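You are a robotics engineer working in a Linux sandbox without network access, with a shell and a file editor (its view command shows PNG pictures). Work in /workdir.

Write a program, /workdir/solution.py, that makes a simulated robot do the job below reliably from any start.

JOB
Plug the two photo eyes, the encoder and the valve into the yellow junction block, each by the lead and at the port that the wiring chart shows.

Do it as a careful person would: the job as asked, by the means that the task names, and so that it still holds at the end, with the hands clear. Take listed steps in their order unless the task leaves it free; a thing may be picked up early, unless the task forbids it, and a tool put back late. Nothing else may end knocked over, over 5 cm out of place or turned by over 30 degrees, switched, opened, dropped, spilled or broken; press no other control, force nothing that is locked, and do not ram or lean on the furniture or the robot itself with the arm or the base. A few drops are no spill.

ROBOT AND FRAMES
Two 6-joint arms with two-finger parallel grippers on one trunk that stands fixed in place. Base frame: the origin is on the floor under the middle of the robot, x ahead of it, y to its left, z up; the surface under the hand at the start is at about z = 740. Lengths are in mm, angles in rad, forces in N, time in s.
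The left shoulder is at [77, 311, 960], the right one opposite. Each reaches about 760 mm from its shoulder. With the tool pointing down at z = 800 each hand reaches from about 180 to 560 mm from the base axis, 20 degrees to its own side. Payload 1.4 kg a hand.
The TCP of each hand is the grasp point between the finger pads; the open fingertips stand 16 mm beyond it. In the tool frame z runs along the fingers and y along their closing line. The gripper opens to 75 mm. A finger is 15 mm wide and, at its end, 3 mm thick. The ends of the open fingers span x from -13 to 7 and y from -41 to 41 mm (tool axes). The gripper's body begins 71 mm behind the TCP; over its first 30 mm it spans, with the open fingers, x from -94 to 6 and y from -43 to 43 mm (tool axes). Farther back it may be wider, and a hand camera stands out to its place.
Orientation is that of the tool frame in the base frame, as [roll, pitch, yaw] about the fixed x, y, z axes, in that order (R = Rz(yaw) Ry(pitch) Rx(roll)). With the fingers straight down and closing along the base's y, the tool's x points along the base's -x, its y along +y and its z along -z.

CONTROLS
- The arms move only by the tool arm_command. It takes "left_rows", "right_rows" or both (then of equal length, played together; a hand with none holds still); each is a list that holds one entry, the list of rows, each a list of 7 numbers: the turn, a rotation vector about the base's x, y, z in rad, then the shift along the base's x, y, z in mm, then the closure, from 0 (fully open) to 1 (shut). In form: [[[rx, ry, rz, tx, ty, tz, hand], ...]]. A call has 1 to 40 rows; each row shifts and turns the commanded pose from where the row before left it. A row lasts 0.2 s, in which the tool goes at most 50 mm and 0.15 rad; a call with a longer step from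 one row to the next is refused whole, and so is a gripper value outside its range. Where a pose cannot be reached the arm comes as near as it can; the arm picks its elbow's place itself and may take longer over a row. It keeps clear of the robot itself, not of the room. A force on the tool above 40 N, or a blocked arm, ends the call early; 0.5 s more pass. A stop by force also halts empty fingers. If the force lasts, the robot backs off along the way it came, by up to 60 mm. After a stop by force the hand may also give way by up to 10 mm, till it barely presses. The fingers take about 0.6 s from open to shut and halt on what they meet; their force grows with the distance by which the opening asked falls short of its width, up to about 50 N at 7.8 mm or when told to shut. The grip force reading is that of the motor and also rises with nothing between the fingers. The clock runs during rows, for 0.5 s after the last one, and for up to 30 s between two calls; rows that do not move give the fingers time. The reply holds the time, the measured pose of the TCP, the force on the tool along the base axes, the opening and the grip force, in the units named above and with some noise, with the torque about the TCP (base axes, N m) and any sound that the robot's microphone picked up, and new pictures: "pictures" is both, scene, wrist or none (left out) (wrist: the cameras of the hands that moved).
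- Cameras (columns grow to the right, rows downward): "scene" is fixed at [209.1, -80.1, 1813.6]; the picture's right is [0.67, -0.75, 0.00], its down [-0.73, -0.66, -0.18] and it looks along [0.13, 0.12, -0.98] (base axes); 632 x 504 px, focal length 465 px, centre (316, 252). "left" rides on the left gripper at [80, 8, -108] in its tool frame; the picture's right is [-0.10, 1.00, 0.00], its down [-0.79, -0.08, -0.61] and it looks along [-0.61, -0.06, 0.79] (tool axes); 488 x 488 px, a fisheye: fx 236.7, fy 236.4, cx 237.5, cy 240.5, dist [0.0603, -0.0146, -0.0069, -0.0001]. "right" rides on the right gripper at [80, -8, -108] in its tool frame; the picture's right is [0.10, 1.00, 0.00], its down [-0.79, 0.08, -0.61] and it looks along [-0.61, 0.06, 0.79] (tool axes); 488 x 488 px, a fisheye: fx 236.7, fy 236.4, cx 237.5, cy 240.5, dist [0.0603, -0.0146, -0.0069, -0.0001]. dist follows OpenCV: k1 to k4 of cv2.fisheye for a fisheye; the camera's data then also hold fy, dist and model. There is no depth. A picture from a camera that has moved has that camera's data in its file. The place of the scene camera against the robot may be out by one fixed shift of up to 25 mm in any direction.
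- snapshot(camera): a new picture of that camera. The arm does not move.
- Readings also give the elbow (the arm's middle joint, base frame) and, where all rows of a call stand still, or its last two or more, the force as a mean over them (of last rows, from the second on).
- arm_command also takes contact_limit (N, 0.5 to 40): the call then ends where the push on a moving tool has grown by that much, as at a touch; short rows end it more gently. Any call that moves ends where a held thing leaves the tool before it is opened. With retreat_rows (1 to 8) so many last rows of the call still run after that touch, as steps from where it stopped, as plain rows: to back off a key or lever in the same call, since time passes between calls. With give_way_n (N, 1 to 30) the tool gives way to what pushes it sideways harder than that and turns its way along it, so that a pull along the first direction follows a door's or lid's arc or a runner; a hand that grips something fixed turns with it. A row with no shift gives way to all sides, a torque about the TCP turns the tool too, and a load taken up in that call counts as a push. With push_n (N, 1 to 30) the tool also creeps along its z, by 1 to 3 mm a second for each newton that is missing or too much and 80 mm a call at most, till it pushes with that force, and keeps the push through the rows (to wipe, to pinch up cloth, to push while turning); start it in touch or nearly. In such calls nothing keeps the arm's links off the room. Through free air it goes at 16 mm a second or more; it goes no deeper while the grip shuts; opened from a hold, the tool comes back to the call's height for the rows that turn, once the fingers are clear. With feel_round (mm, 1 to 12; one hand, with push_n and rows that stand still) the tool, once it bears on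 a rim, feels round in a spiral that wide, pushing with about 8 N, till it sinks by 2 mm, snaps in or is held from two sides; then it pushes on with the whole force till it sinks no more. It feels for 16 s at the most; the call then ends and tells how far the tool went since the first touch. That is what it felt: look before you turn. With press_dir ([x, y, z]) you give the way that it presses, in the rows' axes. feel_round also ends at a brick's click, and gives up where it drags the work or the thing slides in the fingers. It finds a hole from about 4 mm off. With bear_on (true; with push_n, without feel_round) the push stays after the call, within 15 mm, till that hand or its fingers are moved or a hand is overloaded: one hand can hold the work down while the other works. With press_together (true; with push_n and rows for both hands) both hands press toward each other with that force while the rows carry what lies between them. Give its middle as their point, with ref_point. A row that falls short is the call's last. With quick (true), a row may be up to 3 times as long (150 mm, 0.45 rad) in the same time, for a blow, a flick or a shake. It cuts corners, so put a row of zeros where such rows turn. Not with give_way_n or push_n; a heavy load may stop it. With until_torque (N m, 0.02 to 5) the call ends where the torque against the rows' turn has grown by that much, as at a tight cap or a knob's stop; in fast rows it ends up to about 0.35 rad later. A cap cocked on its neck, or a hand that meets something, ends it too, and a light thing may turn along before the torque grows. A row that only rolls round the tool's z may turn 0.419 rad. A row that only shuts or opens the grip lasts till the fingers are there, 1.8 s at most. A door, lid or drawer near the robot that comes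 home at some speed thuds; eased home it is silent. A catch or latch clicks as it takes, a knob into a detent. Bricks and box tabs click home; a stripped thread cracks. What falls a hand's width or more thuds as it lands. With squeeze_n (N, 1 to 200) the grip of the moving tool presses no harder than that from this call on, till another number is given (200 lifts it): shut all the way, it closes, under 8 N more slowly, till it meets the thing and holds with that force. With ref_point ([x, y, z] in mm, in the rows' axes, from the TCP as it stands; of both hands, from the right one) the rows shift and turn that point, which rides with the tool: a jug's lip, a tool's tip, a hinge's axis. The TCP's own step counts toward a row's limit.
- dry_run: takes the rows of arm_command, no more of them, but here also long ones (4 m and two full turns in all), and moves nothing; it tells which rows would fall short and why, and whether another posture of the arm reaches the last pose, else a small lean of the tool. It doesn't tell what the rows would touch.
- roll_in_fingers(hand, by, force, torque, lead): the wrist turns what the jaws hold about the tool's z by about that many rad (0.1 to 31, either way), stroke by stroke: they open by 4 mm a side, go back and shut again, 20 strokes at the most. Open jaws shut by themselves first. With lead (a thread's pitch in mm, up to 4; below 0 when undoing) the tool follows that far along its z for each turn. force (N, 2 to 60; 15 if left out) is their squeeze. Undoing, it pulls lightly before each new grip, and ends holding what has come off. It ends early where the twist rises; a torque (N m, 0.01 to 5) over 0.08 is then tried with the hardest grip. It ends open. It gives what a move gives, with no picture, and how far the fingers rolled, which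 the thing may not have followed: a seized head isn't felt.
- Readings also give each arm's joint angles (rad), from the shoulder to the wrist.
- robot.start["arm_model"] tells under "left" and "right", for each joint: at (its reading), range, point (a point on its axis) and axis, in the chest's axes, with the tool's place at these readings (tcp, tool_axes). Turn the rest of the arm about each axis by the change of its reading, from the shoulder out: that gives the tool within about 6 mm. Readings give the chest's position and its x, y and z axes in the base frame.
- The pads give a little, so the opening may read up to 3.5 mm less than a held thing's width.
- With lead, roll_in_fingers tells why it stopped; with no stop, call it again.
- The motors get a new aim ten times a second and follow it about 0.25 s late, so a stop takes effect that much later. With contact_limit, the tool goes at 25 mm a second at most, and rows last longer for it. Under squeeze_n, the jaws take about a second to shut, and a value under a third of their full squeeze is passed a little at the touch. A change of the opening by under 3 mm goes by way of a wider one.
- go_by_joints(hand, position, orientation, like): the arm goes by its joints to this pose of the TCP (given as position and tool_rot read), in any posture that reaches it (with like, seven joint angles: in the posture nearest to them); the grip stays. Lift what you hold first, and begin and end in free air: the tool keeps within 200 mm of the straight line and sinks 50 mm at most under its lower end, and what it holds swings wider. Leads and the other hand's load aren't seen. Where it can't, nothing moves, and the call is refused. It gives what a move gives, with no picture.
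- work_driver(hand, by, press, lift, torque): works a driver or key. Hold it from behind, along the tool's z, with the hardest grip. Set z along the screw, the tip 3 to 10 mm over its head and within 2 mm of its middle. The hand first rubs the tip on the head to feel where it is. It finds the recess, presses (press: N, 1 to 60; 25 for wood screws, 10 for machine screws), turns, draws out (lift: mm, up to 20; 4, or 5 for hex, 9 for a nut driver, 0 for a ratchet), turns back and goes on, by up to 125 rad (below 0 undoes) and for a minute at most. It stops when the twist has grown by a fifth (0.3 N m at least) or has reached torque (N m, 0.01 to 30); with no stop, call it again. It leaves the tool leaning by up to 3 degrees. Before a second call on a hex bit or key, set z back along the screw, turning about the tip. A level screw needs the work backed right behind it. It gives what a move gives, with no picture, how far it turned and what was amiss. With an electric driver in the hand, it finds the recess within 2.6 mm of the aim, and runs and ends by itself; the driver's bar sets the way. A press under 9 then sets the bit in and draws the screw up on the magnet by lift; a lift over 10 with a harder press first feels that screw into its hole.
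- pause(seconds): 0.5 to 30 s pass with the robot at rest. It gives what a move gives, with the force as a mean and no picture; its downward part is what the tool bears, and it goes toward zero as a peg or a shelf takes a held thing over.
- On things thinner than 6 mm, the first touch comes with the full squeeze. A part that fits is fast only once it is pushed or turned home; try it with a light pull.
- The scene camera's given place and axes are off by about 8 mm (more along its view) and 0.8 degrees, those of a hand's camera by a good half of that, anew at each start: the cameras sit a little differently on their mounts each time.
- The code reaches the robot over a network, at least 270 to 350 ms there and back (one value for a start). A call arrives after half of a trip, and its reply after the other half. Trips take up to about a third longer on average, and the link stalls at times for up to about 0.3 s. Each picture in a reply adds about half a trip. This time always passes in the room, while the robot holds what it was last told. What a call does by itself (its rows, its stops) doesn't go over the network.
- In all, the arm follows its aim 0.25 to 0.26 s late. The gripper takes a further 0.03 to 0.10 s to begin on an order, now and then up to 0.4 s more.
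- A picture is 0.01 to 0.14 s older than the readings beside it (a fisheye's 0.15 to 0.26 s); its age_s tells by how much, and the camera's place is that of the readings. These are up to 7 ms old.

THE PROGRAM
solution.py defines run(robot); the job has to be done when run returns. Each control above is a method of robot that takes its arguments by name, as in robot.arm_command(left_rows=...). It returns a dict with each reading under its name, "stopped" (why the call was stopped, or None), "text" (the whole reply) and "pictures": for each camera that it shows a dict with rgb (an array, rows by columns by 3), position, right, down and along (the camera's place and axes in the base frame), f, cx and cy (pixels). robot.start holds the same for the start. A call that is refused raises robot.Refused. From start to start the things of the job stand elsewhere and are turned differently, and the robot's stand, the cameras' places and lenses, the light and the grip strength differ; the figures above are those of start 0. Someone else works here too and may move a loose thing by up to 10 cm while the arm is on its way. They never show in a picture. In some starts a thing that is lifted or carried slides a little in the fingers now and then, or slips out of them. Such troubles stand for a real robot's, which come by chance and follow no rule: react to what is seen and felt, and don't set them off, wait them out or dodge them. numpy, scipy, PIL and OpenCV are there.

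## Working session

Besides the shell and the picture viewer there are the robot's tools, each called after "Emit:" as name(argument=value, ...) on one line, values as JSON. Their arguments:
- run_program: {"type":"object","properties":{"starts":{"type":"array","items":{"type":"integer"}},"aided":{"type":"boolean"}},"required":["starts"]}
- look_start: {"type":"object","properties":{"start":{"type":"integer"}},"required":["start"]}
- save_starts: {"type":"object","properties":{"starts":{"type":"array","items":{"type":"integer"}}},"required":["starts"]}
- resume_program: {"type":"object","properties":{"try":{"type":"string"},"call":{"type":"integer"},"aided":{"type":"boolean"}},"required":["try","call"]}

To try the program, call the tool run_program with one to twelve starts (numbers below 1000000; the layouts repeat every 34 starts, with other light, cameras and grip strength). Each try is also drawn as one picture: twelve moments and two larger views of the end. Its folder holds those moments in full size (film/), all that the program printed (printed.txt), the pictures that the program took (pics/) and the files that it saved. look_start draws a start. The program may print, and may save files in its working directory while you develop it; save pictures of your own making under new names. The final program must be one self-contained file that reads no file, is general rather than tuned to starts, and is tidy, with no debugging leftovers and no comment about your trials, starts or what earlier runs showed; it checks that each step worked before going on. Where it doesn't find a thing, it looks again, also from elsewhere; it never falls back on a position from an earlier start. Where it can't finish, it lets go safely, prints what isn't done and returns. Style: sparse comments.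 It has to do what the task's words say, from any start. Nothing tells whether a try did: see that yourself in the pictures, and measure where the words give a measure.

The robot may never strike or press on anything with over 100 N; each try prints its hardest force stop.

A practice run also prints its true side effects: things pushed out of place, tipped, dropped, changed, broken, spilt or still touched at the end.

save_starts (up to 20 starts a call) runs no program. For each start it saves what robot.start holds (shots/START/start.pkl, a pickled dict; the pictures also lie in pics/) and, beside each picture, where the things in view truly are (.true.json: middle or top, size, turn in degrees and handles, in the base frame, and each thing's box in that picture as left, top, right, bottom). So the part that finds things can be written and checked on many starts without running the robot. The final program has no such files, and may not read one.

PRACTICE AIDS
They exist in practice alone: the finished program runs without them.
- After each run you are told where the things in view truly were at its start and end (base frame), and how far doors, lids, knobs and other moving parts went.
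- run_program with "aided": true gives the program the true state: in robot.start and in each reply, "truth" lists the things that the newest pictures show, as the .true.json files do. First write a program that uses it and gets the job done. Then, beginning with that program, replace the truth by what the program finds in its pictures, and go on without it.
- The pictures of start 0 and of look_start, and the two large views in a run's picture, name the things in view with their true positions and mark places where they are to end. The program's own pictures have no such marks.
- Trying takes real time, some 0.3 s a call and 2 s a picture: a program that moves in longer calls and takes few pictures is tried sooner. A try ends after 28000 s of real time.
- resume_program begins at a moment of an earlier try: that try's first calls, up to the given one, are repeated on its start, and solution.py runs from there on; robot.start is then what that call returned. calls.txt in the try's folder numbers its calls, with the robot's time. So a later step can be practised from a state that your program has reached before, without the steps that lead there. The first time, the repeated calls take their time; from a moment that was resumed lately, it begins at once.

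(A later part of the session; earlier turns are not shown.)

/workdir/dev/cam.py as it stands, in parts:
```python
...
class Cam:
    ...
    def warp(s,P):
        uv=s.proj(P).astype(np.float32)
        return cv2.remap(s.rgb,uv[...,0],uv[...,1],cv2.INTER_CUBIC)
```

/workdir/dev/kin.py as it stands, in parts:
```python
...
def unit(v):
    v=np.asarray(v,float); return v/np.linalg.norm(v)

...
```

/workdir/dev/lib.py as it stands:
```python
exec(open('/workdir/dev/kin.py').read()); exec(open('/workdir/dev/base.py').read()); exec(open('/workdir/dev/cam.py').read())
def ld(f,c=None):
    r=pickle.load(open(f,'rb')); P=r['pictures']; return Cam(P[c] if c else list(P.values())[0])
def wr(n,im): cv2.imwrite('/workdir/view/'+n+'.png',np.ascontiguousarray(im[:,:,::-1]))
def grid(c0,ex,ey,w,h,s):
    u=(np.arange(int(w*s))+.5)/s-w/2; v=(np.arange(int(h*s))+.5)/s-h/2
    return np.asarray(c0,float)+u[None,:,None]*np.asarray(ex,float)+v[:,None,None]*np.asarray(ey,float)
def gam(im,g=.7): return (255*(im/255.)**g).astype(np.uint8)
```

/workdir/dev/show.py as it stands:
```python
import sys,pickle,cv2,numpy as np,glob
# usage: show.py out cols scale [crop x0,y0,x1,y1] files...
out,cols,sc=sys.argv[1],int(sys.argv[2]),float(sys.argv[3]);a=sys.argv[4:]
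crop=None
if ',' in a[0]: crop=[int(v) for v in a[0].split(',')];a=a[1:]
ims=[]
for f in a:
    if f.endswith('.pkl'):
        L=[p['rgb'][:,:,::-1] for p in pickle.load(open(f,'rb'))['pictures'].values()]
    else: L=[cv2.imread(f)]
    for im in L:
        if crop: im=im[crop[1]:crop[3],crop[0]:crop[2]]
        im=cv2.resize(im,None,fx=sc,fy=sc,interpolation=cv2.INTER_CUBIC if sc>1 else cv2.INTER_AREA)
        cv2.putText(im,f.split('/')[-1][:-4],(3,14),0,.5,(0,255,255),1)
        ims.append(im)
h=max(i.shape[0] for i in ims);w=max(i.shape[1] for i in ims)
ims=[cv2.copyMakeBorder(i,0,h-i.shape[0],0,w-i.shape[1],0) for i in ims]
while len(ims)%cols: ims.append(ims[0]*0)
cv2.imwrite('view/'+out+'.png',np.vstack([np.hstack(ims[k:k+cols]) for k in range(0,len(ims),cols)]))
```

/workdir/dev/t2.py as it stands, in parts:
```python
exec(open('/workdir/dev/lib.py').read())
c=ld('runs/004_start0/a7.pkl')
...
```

Emit:
run_program(starts=[0,1,8], aided=true)

```text
start 0: the program ran to its end; ended at 64 s after 31 calls; force stops 1, the hardest at 40 N; side effects: none; picture: runs/007_start0/film.png
truly, at the start (base frame, mm): orange lead middle [632.0, -25.0, 744.0]; orange plug middle [644.0, 232.0, 747.0], turned 173.0 degrees; orange plug middle [628.0, -282.0, 747.0], turned -1.0 degrees; green lead middle [550.0, -54.0, 743.0]; green plug middle [556.0, 206.0, 747.0], turned -1.0 degrees; green plug middle [543.0, -313.0, 747.0], turned 178.0 degrees; purple lead middle [678.0, 94.0, 743.0]; purple plug middle [695.0, 353.0, 747.0], turned 176.0 degrees; purple plug middle [662.0, -165.0, 747.0], turned -3.0 degrees; black lead middle [620.0, 56.0, 744.0]; black plug middle [630.0, 314.0, 746.0], turned -5.0 degrees; black plug middle [611.0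, -203.0, 747.0], turned -180.0 degrees
truly, at the end (base frame, mm): orange lead middle [632.0, -25.0, 744.0]; orange plug middle [644.0, 232.0, 747.0], turned 173.0 degrees; orange plug middle [628.0, -282.0, 747.0], turned -1.0 degrees; green lead middle [550.0, -54.0, 743.0]; green plug middle [556.0, 206.0, 747.0], turned -1.0 degrees; green plug middle [543.0, -313.0, 747.0], turned 178.0 degrees; purple lead middle [678.0, 94.0, 743.0]; purple plug middle [695.0, 353.0, 747.0], turned 176.0 degrees; purple plug middle [662.0, -165.0, 747.0], turned -3.0 degrees; black lead middle [620.0, 56.0, 744.0]; black plug middle [630.0, 314.0, 746.0], turned -5.0 degrees; black plug middle [611.0, -203.0, 747.0], turned -180.0 degrees
6  1.46  0.91 -1.82] 
 t=26.3 p [484.6 232.6 864.7] err [  4.6 112.6   4.7] [0.1 6.  7.1] F [3.4, 0.4, 0.3] T [0.04, 0.03, -0.03] w 75.0 0.0 q [-0.01  0.7   1.38  1.07  0.87 -1.43] 
 t=34.4 p [ 481.  -280.7  921.1] err [ 1.  -0.7  1.1] [ 0.1 -0.1  0.2] F [-2.6, -0.6, -0.7] T [0.05, -0.03, -0.01] w 75.2 0.1 q [0.04 0.82 0.9  1.42 1.57 0.04] 
 t=36.0 p [ 518.3 -261.1  859.4] err [-1.7 -1.1 -0.6] [0.1 0.1 0.1] F [-3.9, -0.4, -0.8] T [0.03, -0.02, -0.01] w 75.2 0.0 q [0.08 1.08 0.67 1.39 1.57 0.07] 
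 t=37.8 p [ 564.  -169.7  856.6] err [44.  10.3 -3.4] [  3.  -11.3  -0.3] F [-5.0, -1.5, -2.5] T [0.19, -0.79, 0.0] w 75.2 0.1 q [0.25 1.21 0.41 1.32 1.57 0.08] 
 t=39.4 p [ 567.8 -158.3  839.2] err [ 57.8 -98.3 -10.8] [  4.4 -11.8  -9.3] F [2.9, 1.2, 0.4] T [-0.06, -0.05, -0.01] w 75.2 0.0 q [0.27 1.22 0.46 1.24 1.57 0.08] stopped in row 2 (right hand): the force on the tool passed its limit at 40 N (the readings are from after the stop); the commanded pose is now the measured one
 t=41.2 p [ 548.4 -100.5  883.8] err [  48.4 -100.5  -16.2] [ 6.4 -7.4 -9.2] F [4.5, 1.6, 1.3] T [0.01, -0.01, -0.03] w 75.2 0.0 q [0.37 0.96 0.79 1.05 1.53 0.02] 
 t=43.1 p [ 535.7 -118.4  840.8] err [ 55.7 -98.4  -9.2] [ 9.5 -7.8 -8. ] F [1.8, 1.6, 0.4] T [0.02, 0.0, 0.02] w 75.2 0.0 q [0.33 0.59 1.75 0.08 1.46 0.01] 
 t=45.1 p [ 520.3 -119.7  816.2] err [ 55.3 -99.7  -8.8] [12.1 -6.  -5.4] F [0.5, -0.2, 0.5] T [-0.02, 0.05, -0.01] w 75.2 0.0 q [ 0.31  0.62  2.26 -0.89  1.39  0.07] 
 t=46.8 p [ 518.9 -191.1  815.6] err [  53.9 -101.1   -9.4] [10.7 -7.9 -5.1] F [-0.2, 0.1, -1.1] T [0.0, 0.0, 0.0] w 75.2 0.1 q [ 0.17  0.58  2.37 -0.95  1.42  0.08] 
 t=48.6 p [ 523.5 -290.4  834. ] err [  53.5 -100.4  -11. ] [ 9.4 -9.7 -5.4] F [2.0, 0.8, -0.4] T [0.02, 0.0, 0.0] w 75.2 0.1 q [-0.05  0.49  2.39 -0.88  1.38  0.07] 
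 t=50.2 p [ 524.4 -370.5  835.9] err [  54.4 -100.5   -9.1] [  7.2 -11.3  -5. ] F [-1.9, 0.9, 1.3] T [0.0, -0.05, 0.02] w 75.2 0.0 q [-0.22  0.5   2.37 -0.87  1.38  0.06] 
 t=52.2 p [ 535.3 -330.1  850.5] err [  55.3 -100.1   -9.5] [  4.7 -11.4  -7.6] F [-0.7, -0.5, 0.5] T [0.02, 0.0, 0.04] w 75.2 0.2 q [-0.09  0.46  1.92  0.04  1.52  0.09] 
 t=55.9 p [ 547.6 -361.8  845.5] err [  67.6 -101.8  -14.5] [ 10.1   1.5 -13. ] F [-4.1, 2.6, -1.2] T [-0.12, -0.29, -0.03] w 75.2 0.1 q [-0.33  1.13  0.74  1.44  0.71 -1.73] 
 t=57.9 p [ 532.  -216.6  849.6] err [ 52.  -96.6 -10.4] [ 11.2   5.9 -13. ] F [2.5, 0.1, 0.2] T [0.01, -0.01, 0.0] w 75.2 0.0 q [-0.04  0.85  1.25  0.95  0.69 -1.29]

start 1: the program ran to its end; ended at 60 s after 31 calls; force stops 0; side effects: none; picture: runs/007_start1/film.png
truly, at the start (base frame, mm): orange lead middle [638.0, 30.0, 743.0]; orange plug middle [632.0, 290.0, 747.0], turned -179.0 degrees; orange plug middle [644.0, -229.0, 747.0], turned 2.0 degrees; green lead middle [545.0, -28.0, 743.0]; green plug middle [547.0, 232.0, 747.0], turned 179.0 degrees; green plug middle [543.0, -288.0, 747.0], turned 179.0 degrees; purple lead middle [706.0, -54.0, 743.0]; purple plug middle [664.0, 203.0, 747.0], turned -171.0 degrees; purple plug middle [748.0, -310.0, 747.0], turned 10.0 degrees; black lead middle [584.0, 66.0, 743.0]; black plug middle [590.0, 326.0, 747.0], turned 178.0 degrees; black plug middle [578.0, -194.0, 747.0], turned 178.0 degrees
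truly, at the end (base frame, mm): orange lead middle [638.0, 30.0, 743.0]; orange plug middle [632.0, 290.0, 747.0], turned -179.0 degrees; orange plug middle [644.0, -229.0, 747.0], turned 2.0 degrees; green lead middle [545.0, -28.0, 743.0]; green plug middle [547.0, 232.0, 747.0], turned 179.0 degrees; green plug middle [543.0, -288.0, 747.0], turned 179.0 degrees; purple lead middle [706.0, -54.0, 743.0]; purple plug middle [664.0, 203.0, 747.0], turned -171.0 degrees; purple plug middle [748.0, -310.0, 747.0], turned 10.0 degrees; black lead middle [584.0, 66.0, 743.0]; black plug middle [590.0, 326.0, 747.0], turned 178.0 degrees; black plug middle [578.0, -194.0, 747.0], turned 178.0 degrees
  0.05] 
 t=22.8 p [487.6 368.8 869.9] err [  7.6 108.8   9.9] [-0.5  5.9  7.2] F [-3.2, -1.3, -1.1] T [0.01, 0.0, 0.0] w 75.0 0.0 q [-0.32  0.9   1.03  1.48  0.9  -1.82] 
 t=24.7 p [486.7 230.6 864. ] err [  6.7 110.6   4. ] [-0.   5.8  7. ] F [2.5, 0.5, 0.5] T [-0.01, -0.02, 0.01] w 75.0 0.0 q [-0.01  0.7   1.38  1.06  0.87 -1.43] 
 t=32.7 p [ 480.4 -277.2  921.2] err [0.4 2.8 1.2] [-0.  -0.2  0.2] F [-3.4, 0.1, -0.4] T [0.0, -0.03, 0.0] w 75.2 0.0 q [0.05 0.82 0.91 1.41 1.57 0.04] 
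 t=34.2 p [ 521.2 -261.9  860.9] err [ 1.2 -1.9  0.9] [-0.  -0.2  0.3] F [-0.7, -0.7, 1.2] T [0.02, 0.02, 0.02] w 75.2 0.1 q [0.08 1.1  0.63 1.41 1.57 0.07] 
 t=35.8 p [ 520.2 -183.6  857.8] err [ 0.2 -3.6 -2.2] [ 0.3 -0.2 -0.2] F [-0.5, -0.1, 1.1] T [0.0, -0.02, -0.02] w 75.2 0.0 q [0.24 1.26 0.33 1.55 1.57 0.07] 
 t=37.0 p [ 520.2 -183.5  857.6] err [  10.2 -123.5    7.6] [  0.3  -0.2 -10.1] F [-1.2, -0.5, -0.3] T [0.0, -0.02, -0.02] w 75.2 0.1 q [0.24 1.26 0.33 1.55 1.57 0.07] 
 t=38.5 p [ 505.2 -120.2  904.9] err [   5.2 -120.2    4.9] [ 1.4  0.9 -9.9] F [0.5, 0.3, -1.2] T [-0.02, 0.02, -0.03] w 75.2 0.0 q [0.37 0.93 0.75 1.29 1.55 0.03] 
 t=40.3 p [ 487.7 -140.7  857.8] err [   7.7 -120.7    7.8] [ 4.3  2.3 -8.7] F [0.1, -0.1, 0.0] T [0.01, 0.04, -0.05] w 75.2 0.1 q [ 0.32  0.5   1.74  0.39  1.47 -0.  ] 
 t=42.2 p [ 472.4 -140.5  833.6] err [   7.4 -120.5    8.6] [ 6.9  3.8 -5.8] F [1.2, 0.7, 0.1] T [0.03, -0.02, -0.02] w 75.2 0.0 q [ 0.3   0.38  2.34 -0.52  1.39  0.04] 
 t=43.8 p [ 471.6 -209.   831.8] err [   6.6 -119.     6.8] [ 7.5  2.7 -5.6] F [0.4, 0.7, 0.6] T [0.02, -0.03, 0.01] w 75.2 0.1 q [ 0.15  0.33  2.43 -0.57  1.41  0.05] 
 t=45.5 p [ 477.6 -308.4  852.6] err [   7.6 -118.4    7.6] [ 8.1  1.  -5.9] F [0.8, 0.4, -2.3] T [0.02, -0.01, -0.04] w 75.2 0.2 q [-0.11  0.25  2.42 -0.47  1.34  0.01] 
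 t=47.1 p [ 478.5 -387.9  852.3] err [   8.5 -117.9    7.3] [ 8.3 -0.3 -5.8] F [-0.2, 0.2, 0.6] T [0.05, 0.0, 0.02] w 75.2 0.0 q [-0.3   0.28  2.37 -0.46  1.32  0.  ] 
 t=49.0 p [ 488.3 -348.8  870.3] err [   8.3 -118.8   10.3] [ 5.1 -0.6 -8.3] F [-1.7, 0.1, -0.2] T [0.0, -0.01, 0.01] w 75.2 0.1 q [-0.15  0.38  1.86  0.37  1.49  0.04] 
 t=52.6 p [ 487.7 -379.1  870.4] err [   7.7 -119.1   10.4] [ 0.3  6.4 -7.7] F [2.1, -0.8, 0.1] T [0.05, 0.03, -0.03] w 75.2 0.1 q [-0.34  0.92  0.98  1.51  0.91 -1.83] 
 t=54.6 p [ 486.3 -242.7  867.5] err [   6.3 -122.7    7.5] [ 0.   6.4 -7.5] F [3.2, -0.1, -0.5] T [-0.02, 0.01, 0.01] w 75.2 0.1 q [-0.04  0.71  1.35  1.11  0.87 -1.45]

start 8: the program ran to its end; ended at 63 s after 31 calls; force stops 0; side effects: none; picture: runs/007_start8/film.png
truly, at the start (base frame, mm): orange lead middle [649.0, -103.0, 743.0]; orange plug middle [633.0, 156.0, 747.0], turned -176.0 degrees; orange plug middle [673.0, -360.0, 747.0], turned 9.0 degrees; green lead middle [538.0, 1.0, 743.0]; green plug middle [542.0, 261.0, 747.0], turned 179.0 degrees; green plug middle [534.0, -258.0, 747.0], turned 179.0 degrees; purple lead middle [680.0, -23.0, 743.0]; purple plug middle [673.0, 237.0, 747.0], turned 180.0 degrees; purple plug middle [707.0, -281.0, 747.0], turned 11.0 degrees; black lead middle [579.0, 3.0, 743.0]; black plug middle [573.0, 262.0, 747.0], turned -179.0 degrees; black plug middle [585.0, -257.0, 747.0], turned -179.0 degrees
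truly, at the end (base frame, mm): orange lead middle [649.0, -103.0, 743.0]; orange plug middle [633.0, 156.0, 747.0], turned -176.0 degrees; orange plug middle [673.0, -360.0, 747.0], turned 9.0 degrees; green lead middle [538.0, 1.0, 743.0]; green plug middle [542.0, 261.0, 747.0], turned 179.0 degrees; green plug middle [534.0, -258.0, 747.0], turned 179.0 degrees; purple lead middle [680.0, -23.0, 743.0]; purple plug middle [673.0, 237.0, 747.0], turned 180.0 degrees; purple plug middle [707.0, -281.0, 747.0], turned 11.0 degrees; black lead middle [579.0, 3.0, 743.0]; black plug middle [573.0, 262.0, 747.0], turned -179.0 degrees; black plug middle [585.0, -257.0, 747.0], turned -179.0 degrees
24.1 p [483.6 359.3 867.2] err [ 3.6 99.3  7.2] [-0.6  5.6  6.8] F [-1.9, -0.5, 0.0] T [-0.03, 0.01, 0.0] w 75.0 0.1 q [-0.3   0.85  1.11  1.42  0.9  -1.81] 
 t=26.1 p [484.4 219.3 864.4] err [ 4.4 99.3  4.4] [-0.3  5.6  6.7] F [1.6, 0.7, -0.1] T [0.0, -0.03, 0.0] w 75.0 0.2 q [ 0.01  0.69  1.4   1.04  0.87 -1.4 ] 
 t=34.2 p [ 480.5 -279.7  922.2] err [0.5 0.3 2.2] [-0.1 -0.4  0.2] F [-2.2, -0.4, -1.4] T [0.03, -0.04, 0.06] w 75.0 0.0 q [0.04 0.82 0.91 1.41 1.57 0.04] 
 t=35.9 p [ 520.  -261.6  860.9] err [ 0.  -1.6  0.9] [ 0.  -0.1  0.1] F [-1.9, -0.4, -0.8] T [-0.01, 0.01, 0.01] w 75.0 0.1 q [0.08 1.08 0.66 1.4  1.57 0.07] 
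 t=37.5 p [ 518.6 -181.2  860.3] err [-1.4 -1.2  0.3] [ 0.2 -0.5  0.1] F [-1.3, -0.7, 0.4] T [0.0, -0.03, -0.01] w 75.0 0.1 q [0.25 1.23 0.37 1.53 1.57 0.07] 
 t=38.8 p [ 518.6 -181.2  860.3] err [   8.6 -121.2   10.3] [ 0.2 -0.5 -9.9] F [-1.6, 0.5, -0.1] T [-0.04, -0.04, -0.02] w 75.0 0.0 q [0.25 1.23 0.37 1.53 1.57 0.07] 
 t=40.4 p [ 508.2 -120.8  908.2] err [   8.2 -120.8    8.2] [  1.3   0.7 -10. ] F [-1.1, 0.9, -2.2] T [-0.03, -0.02, 0.01] w 75.0 0.0 q [0.37 0.95 0.7  1.31 1.55 0.03] 
 t=42.3 p [ 488.7 -141.2  857.6] err [   8.7 -121.2    7.6] [ 4.3  2.2 -9. ] F [1.5, 0.6, -0.2] T [-0.03, -0.01, -0.01] w 75.0 0.0 q [0.32 0.5  1.74 0.38 1.47 0.  ] 
 t=44.3 p [ 472.4 -140.9  833.9] err [   7.4 -120.9    8.9] [ 6.9  3.9 -5.9] F [0.8, 0.1, -0.7] T [-0.02, 0.01, -0.01] w 75.0 0.1 q [ 0.3   0.38  2.34 -0.52  1.39  0.04] 
 t=45.9 p [ 471.3 -209.4  833.7] err [   6.3 -119.4    8.7] [ 7.5  2.7 -5.4] F [1.3, -0.4, -0.9] T [-0.01, -0.03, 0.04] w 75.0 0.1 q [ 0.14  0.32  2.43 -0.56  1.4   0.05] 
 t=47.7 p [ 475.8 -310.   852.3] err [   5.8 -120.     7.3] [ 8.1  1.1 -5.8] F [-0.3, -0.5, 0.1] T [-0.02, -0.04, -0.01] w 75.0 0.1 q [-0.12  0.24  2.42 -0.47  1.33  0.01] 
 t=49.4 p [ 476.3 -391.8  854.1] err [   6.3 -121.8    9.1] [ 8.1 -0.6 -5.9] F [-1.4, -0.4, 0.5] T [-0.02, -0.02, -0.03] w 75.0 0.1 q [-0.31  0.27  2.38 -0.45  1.32 -0.01] 
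 t=51.4 p [ 486.6 -349.3  870.2] err [   6.6 -119.3   10.2] [ 5.1 -0.6 -8.5] F [-1.2, -0.4, 0.7] T [0.05, -0.01, 0.01] w 75.0 0.0 q [-0.15  0.38  1.87  0.37  1.49  0.04] 
 t=55.0 p [ 486.6 -380.5  869.2] err [   6.6 -120.5    9.2] [ 0.4  6.3 -7.8] F [3.5, -1.4, -0.4] T [-0.03, 0.05, -0.01] w 75.0 0.0 q [-0.35  0.92  0.99  1.51  0.91 -1.84] 
 t=57.0 p [ 486.9 -241.5  867.2] err [   6.9 -121.5    7.2] [ 0.4  6.4 -7.5] F [1.6, -0.3, -1.2] T [-0.02, -0.03, -0.01] w 75.0 0.1 q [-0.04  0.72  1.35  1.11  0.86 -1.45]
```

```bash
ls /workdir/runs; ls -l --time-style=full-iso /workdir/runs/*/p00.pkl /workdir/runs/*/scene.pkl
```

```text
002_start1
004_start0
005_start0
006_start0
007_start0
007_start1
007_start8
-rw-r--r-- 1 agent agent 718713 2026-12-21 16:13:06.405411243 +0000 /workdir/runs/007_start0/p00.pkl
-rw-r--r-- 1 agent agent 958000 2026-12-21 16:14:30.128080287 +0000 /workdir/runs/007_start0/scene.pkl
-rw-r--r-- 1 agent agent 718840 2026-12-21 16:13:04.409589850 +0000 /workdir/runs/007_start1/p00.pkl
-rw-r--r-- 1 agent agent 958000 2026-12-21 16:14:25.597994119 +0000 /workdir/runs/007_start1/scene.pkl
-rw-r--r-- 1 agent agent 718711 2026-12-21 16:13:04.389935962 +0000 /workdir/runs/007_start8/p00.pkl
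-rw-r--r-- 1 agent agent 958000 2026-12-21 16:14:27.247328239 +0000 /workdir/runs/007_start8/scene.pkl
```

```bash
cd /workdir; ls runs/007_start0/film; python3 -c "
import pickle
for k in (14,15,16):
    r=pickle.load(open('runs/007_start0/p%02d.pkl'%k,'rb')); print([l for l in r['text'].split('\n') if not l.startswith(('left_','chest'))])
r=pickle.load(open('runs/007_start1/p16.pkl','rb')); print([l for l in r['text'].split('\n') if not l.startswith(('left_','chest'))],r.keys())
"; python3 dev/show.py a 3 .9 runs/007_start0/p1[456].pkl runs/007_start0/film/*0[678]*
```

```text
00_0s.png
01_6s.png
02_12s.png
03_17s.png
04_25s.png
05_30s.png
06_43s.png
07_49s.png
08_56s.png
09_62s.png
10_64s.png
11_64s.png
['time_s: 36.0', 'right_position: [518.3, -261.1, 859.4]', 'right_tool_rot: [3.14, -0.002, -3.14]', 'right_force: [-3.9, -0.4, -0.8]', 'right_wrist_torque: [0.03, -0.02, -0.01]', 'right_grip_width: 75.2', 'right_gripper_force: 0.0', 'right_joint angles: [0.077, 1.079, 0.0, 0.672, 1.393, 1.569, 0.075]', 'right_elbow: [310.1, -281.6, 1083.0]', "right joints allow a turn about the tool's z of: [1.92, -2.094]", 'stops so far: 1']
['time_s: 37.8', 'right_position: [564.0, -169.7, 856.6]', 'right_tool_rot: [3.124, 0.204, -2.974]', 'right_force: [-5.0, -1.5, -2.5]', 'right_wrist_torque: [0.19, -0.79, 0.0]', 'right_grip_width: 75.2', 'right_gripper_force: 0.1', 'right_joint angles: [0.246, 1.213, 0.0, 0.405, 1.319, 1.569, 0.077]', 'right_elbow: [314.3, -235.5, 1054.6]', "right joints allow a turn about the tool's z of: [1.92, -2.094]", 'stops so far: 1']
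['time_s: 39.4', 'right_position: [567.8, -158.3, 839.2]', 'right_tool_rot: [3.122, 0.218, -2.957]', 'right_force: [2.9, 1.2, 0.4]', 'right_wrist_torque: [-0.06, -0.05, -0.01]', 'right_grip_width: 75.2', 'right_gripper_force: 0.0', 'right_joint angles: [0.265, 1.222, 0.0, 0.459, 1.243, 1.569, 0.079]', 'right_elbow: [321.3, -229.2, 1050.4]', 'right hand out of reach, approached as far as the arm can: row 1 (row 1: joint 4 at its end (1 is at the shoulder); short by 21.0 mm and 0.035 rad)', "right joints allow a turn about the tool's z of: [1.92, -2.094]", 'stops so far: 2, the hardest at 40 N', 'stopped in row 2 (right hand): the force on the tool passed its limit at 40 N (the readings are from after the stop); the commanded pose is now the measured one']
['time_s: 37.0', 'right_position: [520.2, -183.5, 857.6]', 'right_tool_rot: [3.138, 0.005, -2.968]', 'right_force: [-1.2, -0.5, -0.3]', 'right_wrist_torque: [0.0, -0.02, -0.02]', 'right_grip_width: 75.2', 'right_gripper_force: 0.1', 'right_joint angles: [0.241, 1.257, 0.0, 0.328, 1.552, 1.569, 0.068]', 'right_elbow: [321.7, -236.1, 1041.3]', 'right hand out of reach, approached as far as the arm can: row 1 (row 1: joint 4 at its end (1 is at the shoulder); short by 30.0 mm and 0.052 rad)', "right joints allow a turn about the tool's z of: [1.92, -2.094]"] dict_keys(['stopped', 'text', 'time_s', 'left_position', 'left_tool_rot', 'left_force', 'left_wrist_torque', 'left_grip_width', 'left_gripper_force', 'left_joint angles', 'left_elbow', 'right_position', 'right_tool_rot', 'right_force', 'right_wrist_torque', 'right_grip_width', 'right_gripper_force', 'right_joint angles', 'right_elbow', 'right hand out of reach, approached as far as the arm can', "right joints allow a turn about the tool's z of", 'chest position', 'chest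 axes', 'truth', 'pictures'])
```

View /workdir/view/a.png

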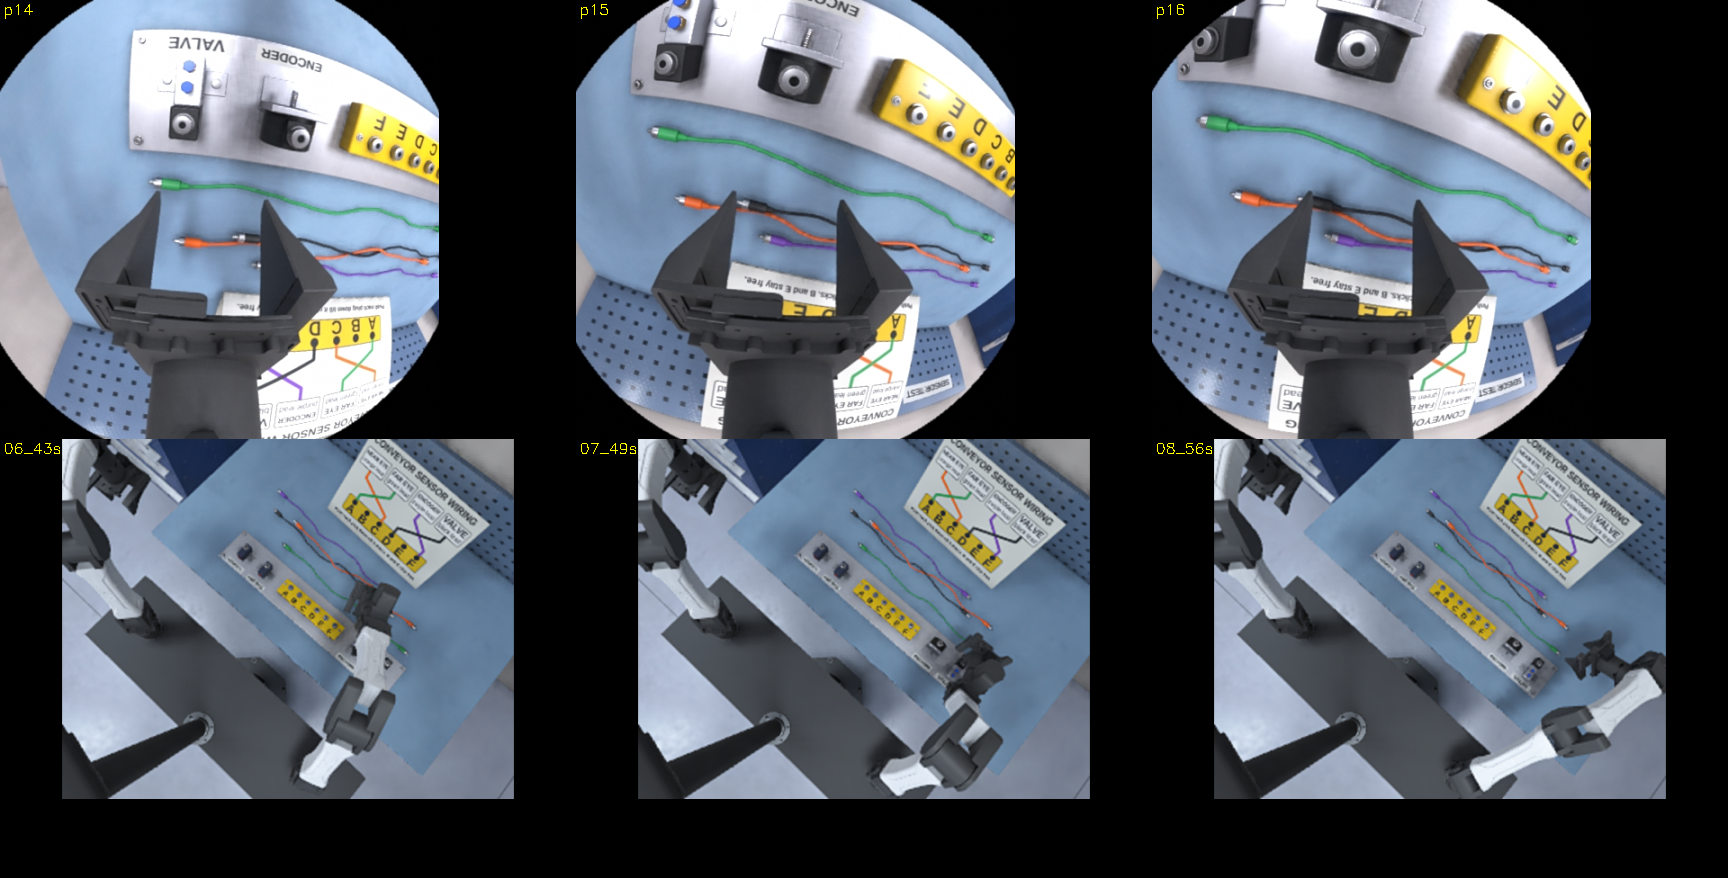

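```bash
cd /workdir; head -9 runs/007_start0/printed.txt | cut -c1-260; sed -n 1,5p runs/007_start1/printed.txt | cut -c1-260;  sed -n 1,5p runs/007_start8/printed.txt | cut -c1-260; python3 -c "
import pickle
for k in range(15):
    r=pickle.load(open('runs/007_start0/p%02d.pkl'%k,'rb')); print(k,[l for l in r['text'].split('\n') if not l.startswith(('left_','right_','chest','time','left joints','right joints'))])"
```

```text
 t=2.5 p [478.9 279.6 921. ] err [-1.1 -0.4  1. ] [-0.2 -0.2 -0.4] F [0.5, 0.2, 1.6] T [0.02, 0.01, -0.01] w 75.0 0.0 q [0.04 0.81 0.93 1.4  1.57 0.04] 
 t=4.2 p [518.9 258.9 862.6] err [-1.1 -1.1  2.6] [-0.2 -0.1 -0.3] F [1.7, -0.4, 0.5] T [-0.02, 0.03, 0.01] w 75.0 0.1 q [0.08 1.07 0.67 1.4  1.57 0.07] 
 t=6.0 p [513.9 180.2 858.9] err [-6.1  0.2 -1.1] [ 0.   0.7 -0. ] F [2.7, -0.7, -0.3] T [0.0, -0.03, -0.03] w 75.0 0.1 q [0.25 1.23 0.38 1.55 1.57 0.07] 
 t=7.4 p [515.2 170.1 857.2] err [  5.2 110.1   7.2] [-0.2 -0.1  9.2] F [-1.8, 1.2, -0.6] T [-0.01, 0.06, 0.02] w 75.0 0.0 q [0.27 1.24 0.36 1.54 1.57 0.08] 
 t=9.0 p [510.7 108.6 912.1] err [ 10.7 108.6  12.1] [-2.4 -0.6  9.3] F [-4.8, 0.4, -1.1] T [-0.01, 0.02, -0.01] w 75.0 0.0 q [0.39 0.96 0.68 1.3  1.54 0.03] 
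 t=11.5 p [481.2 132.9 852.5] err [  1.2 112.9   2.5] [-3.8  2.9  8.1] F [-0.6, -0.2, -0.1] T [0.05, 0.04, -0.01] w 75.0 0.0 q [0.35 0.5  1.75 0.38 1.48 0.01] stopped in row 4 (left hand): the arm was blocked; the commanded pose is now the measured one
 t=13.5 p [468.9 132.7 830.9] err [  3.9 112.7   5.9] [-6.3  3.9  5.3] F [0.1, 1.0, 0.8] T [0.02, 0.03, -0.02] w 75.0 0.0 q [ 0.33  0.38  2.34 -0.53  1.41  0.04] 
 t=15.1 p [469.4 202.3 830.2] err [  4.4 112.3   5.2] [-6.9  2.7  5.2] F [0.7, 0.2, 0.0] T [0.0, -0.01, 0.03] w 75.0 0.2 q [ 0.17  0.33  2.43 -0.57  1.43  0.06] 
 t=16.9 p [473.4 303.  850.6] err [  3.4 113.    5.6] [-7.5  1.4  5.6] F [-0.2, -0.1, -0.9] T [0.0, -0.04, 0.0] w 75.0 0.0 q [-0.09  0.24  2.43 -0.47  1.35  0.01] 
 t=2.5 p [479.1 280.1 921.3] err [-0.9  0.1  1.3] [-0.1 -0.3 -0.1] F [-3.0, 0.5, -1.0] T [-0.04, 0.0, -0.02] w 75.0 0.1 q [0.04 0.81 0.93 1.4  1.57 0.04] 
 t=4.1 p [518.5 259.3 864.1] err [-1.5 -0.7  4.1] [-0.1 -0.4 -0.1] F [-2.5, 0.9, -0.1] T [-0.02, -0.05, -0.02] w 75.0 0.1 q [0.08 1.06 0.68 1.39 1.57 0.08] 
 t=5.6 p [516.6 180.2 861.1] err [-3.4  0.2  1.1] [-0.2 -0.2 -0. ] F [-2.3, -0.1, -0.2] T [-0.04, -0.02, 0.01] w 75.0 0.2 q [0.25 1.23 0.38 1.54 1.57 0.07] 
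 t=6.8 p [514.1 171.6 858.6] err [  4.1 111.6   8.6] [-0.2  0.1  9.4] F [2.2, -0.6, -0.2] T [-0.02, 0.0, -0.01] w 75.0 0.1 q [0.27 1.22 0.4  1.52 1.57 0.08] 
 t=8.4 p [507.1 110.9 907.9] err [  7.1 110.9   7.9] [-1.4  0.8  9.1] F [-4.1, 1.6, -0.8] T [-0.02, 0.0, 0.03] w 75.0 0.0 q [0.39 0.98 0.66 1.33 1.55 0.03] 
 t=2.6 p [481.  280.7 921.5] err [1.  0.7 1.5] [ 0.  -0.2 -0.1] F [5.0, 0.0, 0.4] T [0.03, 0.02, 0.0] w 75.0 0.1 q [0.04 0.82 0.9  1.42 1.57 0.04] 
 t=4.2 p [521.6 258.5 861.7] err [ 1.6 -1.5  1.7] [-0.  -0.4 -0.1] F [-3.3, 0.3, -0.5] T [0.0, -0.01, 0.01] w 75.0 0.0 q [0.08 1.09 0.64 1.41 1.57 0.08] 
 t=5.8 p [518.3 189.6 859.4] err [-1.7  9.6 -0.6] [-0.1 -0.2  1.4] F [-3.7, 0.4, -0.5] T [-0.02, -0.01, 0.01] w 75.0 0.1 q [0.23 1.2  0.44 1.5  1.57 0.08] 
 t=7.7 p [522.  157.6 854.8] err [12.  97.6  4.8] [-1.  -2.2  8.9] F [-2.8, 0.8, -0.7] T [-0.08, -0.1, -0.02] w 75.0 0.0 q [0.29 1.25 0.35 1.5  1.57 0.1 ] 
 t=9.3 p [502.1  99.4 906.8] err [ 2.1 99.4  6.8] [-1.5  0.3  8.6] F [2.6, -1.7, 0.0] T [-0.04, -0.01, 0.0] w 75.0 0.1 q [0.41 0.96 0.7  1.3  1.55 0.05] 
0 []
1 []
2 []
3 ['left hand out of reach, approached as far as the arm can: row 1 (row 1: joint 4 at its end (1 is at the shoulder); short by 20.0 mm and 0.035 rad)']
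4 []
5 ['stops so far: 1', 'stopped in row 4 (left hand): the arm was blocked; the commanded pose is now the measured one']
6 ['stops so far: 1']
7 ['stops so far: 1']
8 ['stops so far: 1']
9 ['stops so far: 1']
10 ['stops so far: 1']
11 ['stops so far: 1']
12 ['stops so far: 1']
13 ['stops so far: 1']
14 ['stops so far: 1']
```

```bash
cd /workdir; python3 - <<'E'
exec(open('/workdir/dev/lib.py').read())
def gridlines(im,c0,w,h,s):
    im=gam(im).copy()
    for y in range(-400,400,20):
        u=int((c0[1]-y+w/2)*s)
        if 0<=u<im.shape[1]:
            im[:12,u]=(255,0,0); cv2.putText(im,str(y),(u+2,22),0,.4,(255,0,0),1)
    for x in range(300,700,20):
        v=int((c0[0]-x+h/2)*s)
        if 0<=v<im.shape[0]:
            im[v,:12]=(255,0,0); cv2.putText(im,str(x),(14,v+4),0,.4,(255,0,0),1)
    return im
rows=[]
for z in (746,):
  for f,cy in (('runs/004_start0/a2.pkl',170),('runs/007_start0/p14.pkl',-200)):
    c=ld(f); c0=[450,cy,z]
    rows.append(gridlines(c.warp(grid(c0,[0,-1,0],[-1,0,0],360,150,5)),c0,360,150,5))
wr('a',np.vstack(rows))
E
```

```text
(no output)
```

View /workdir/view/a.png

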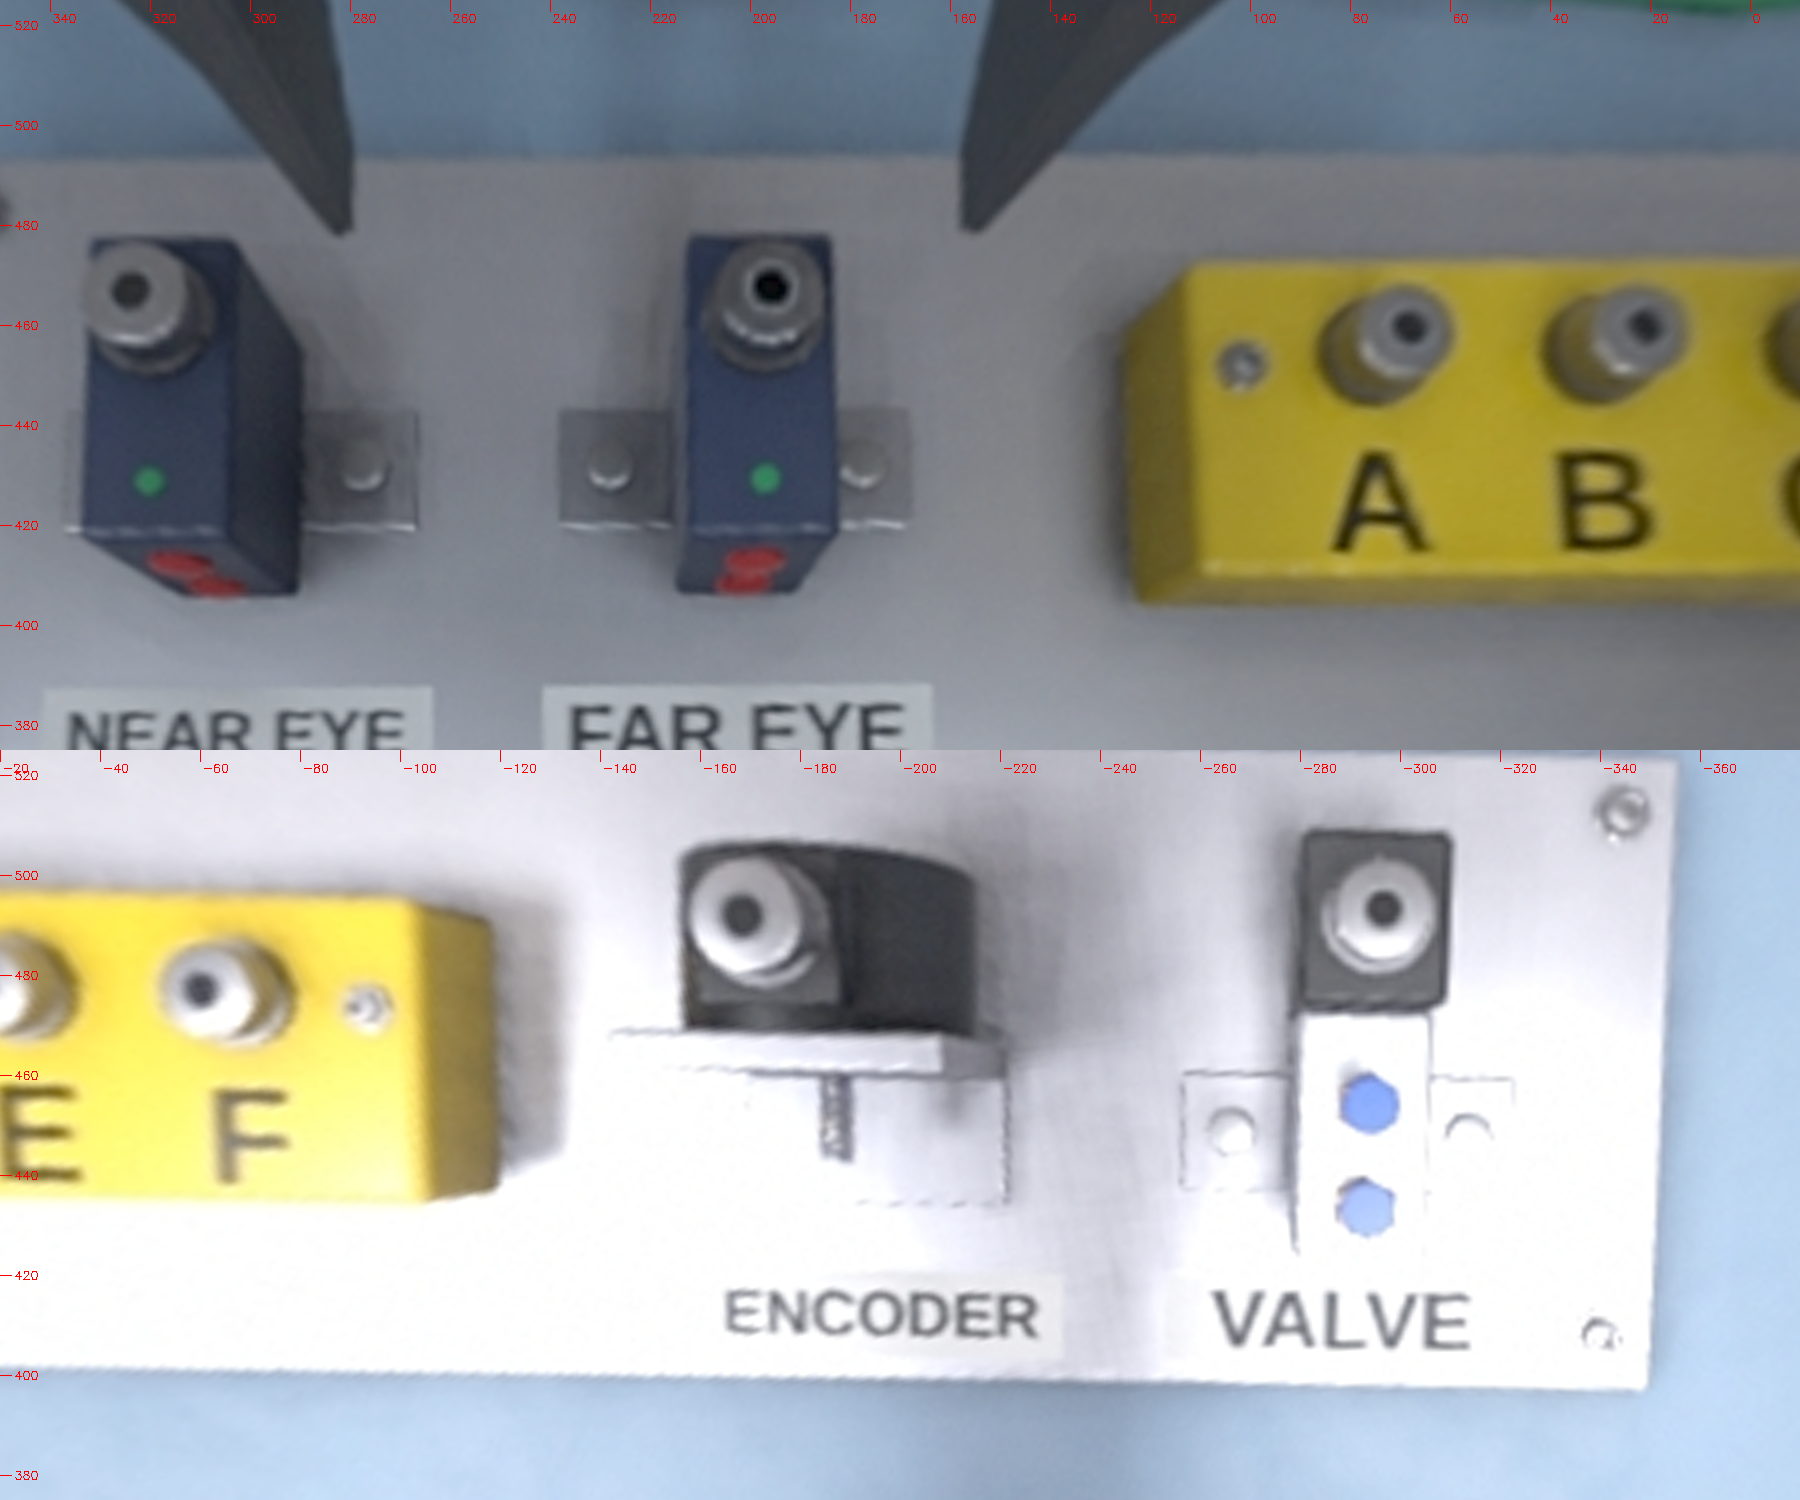

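```bash
cd /workdir; cat >> dev/lib.py <<'E'
def gridlines(im,c0,w,h,s,step=20):
    im=gam(im).copy()
    for y in range(-600,600,step):
        u=int((c0[1]-y+w/2)*s)
        if 0<=u<im.shape[1]:
            im[:12,u]=(255,0,0); cv2.putText(im,str(y),(u+2,22),0,.35,(255,0,0),1)
    for x in range(-200,900,step):
        v=int((c0[0]-x+h/2)*s)
        if 0<=v<im.shape[0]:
            im[v,:12]=(255,0,0); cv2.putText(im,str(x),(14,v+4),0,.35,(255,0,0),1)
    return im
E
python3 - <<'E'
exec(open('/workdir/dev/lib.py').read())
rows=[]
for f,cx in (('runs/007_start0/scene.pkl',440),('shots/2/start.pkl',440),('runs/007_start8/scene.pkl',440),):
    c=ld(f,'scene'); c0=[cx,0,748]; print(c.t)
    rows.append(gridlines(c.warp(grid(c0,[0,-1,0],[-1,0,0],760,180,2.5)),c0,760,180,2.5))
wr('a',np.vstack(rows))
E
```

```text
[ 209.1  -80.1 1813.6]
[ 217.7  -35.2 1832.4]
[ 288.5 -588.5 1624.4]
```

View /workdir/view/a.png

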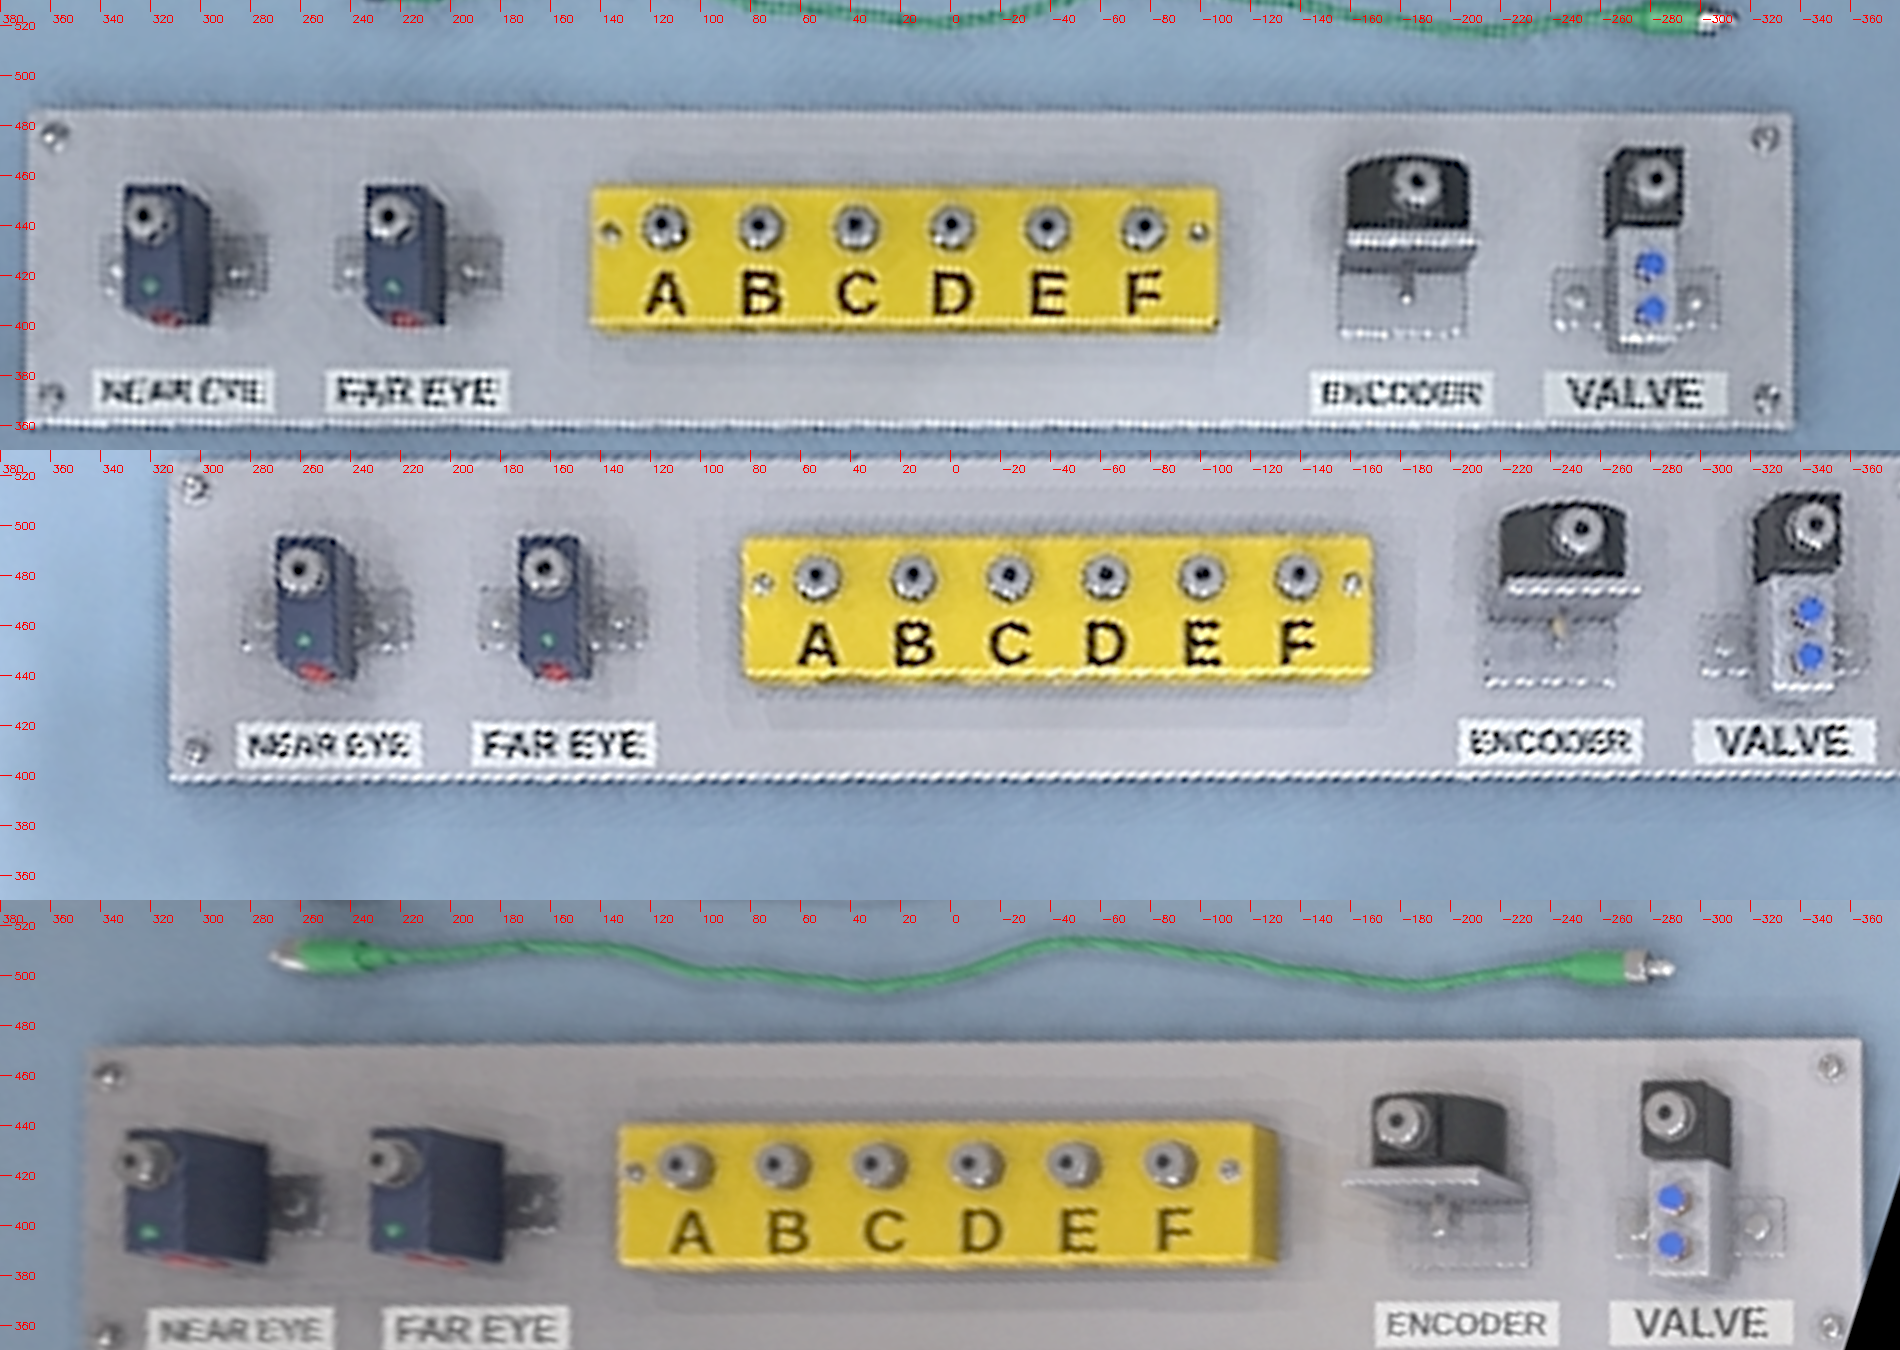

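```bash
cd /workdir; python3 - <<'E'
exec(open('/workdir/dev/lib.py').read())
def persp(c,target,fov=.9,n=470):
    z=unit(np.array(target)-c.t); x=unit(np.cross(z,[0,0,1.])); y=np.cross(z,x)
    return gam(c.warp(grid(c.t+z*100,x,y,100*fov,100*fov,n/100/fov)))
V=[('007_start1/p20',[440,-197,780],1.),('007_start1/p21',[440,-290,780],1.),('007_start8/p18',[440,-197,780],.8),('007_start8/p25',[440,-197,780],.6),
('007_start8/p24',[440,-290,780],.6),('007_start8/p07',[440,194,780],1.),('007_start8/p11',[440,287,780],.6),('007_start8/p23',[440,-290,780],.8)]
I=[persp(ld('runs/%s.pkl'%f),t,v) for f,t,v in V]
wr('a',np.vstack([np.hstack(I[:4]),np.hstack(I[4:])]))
E
```

```text
(no output)
```

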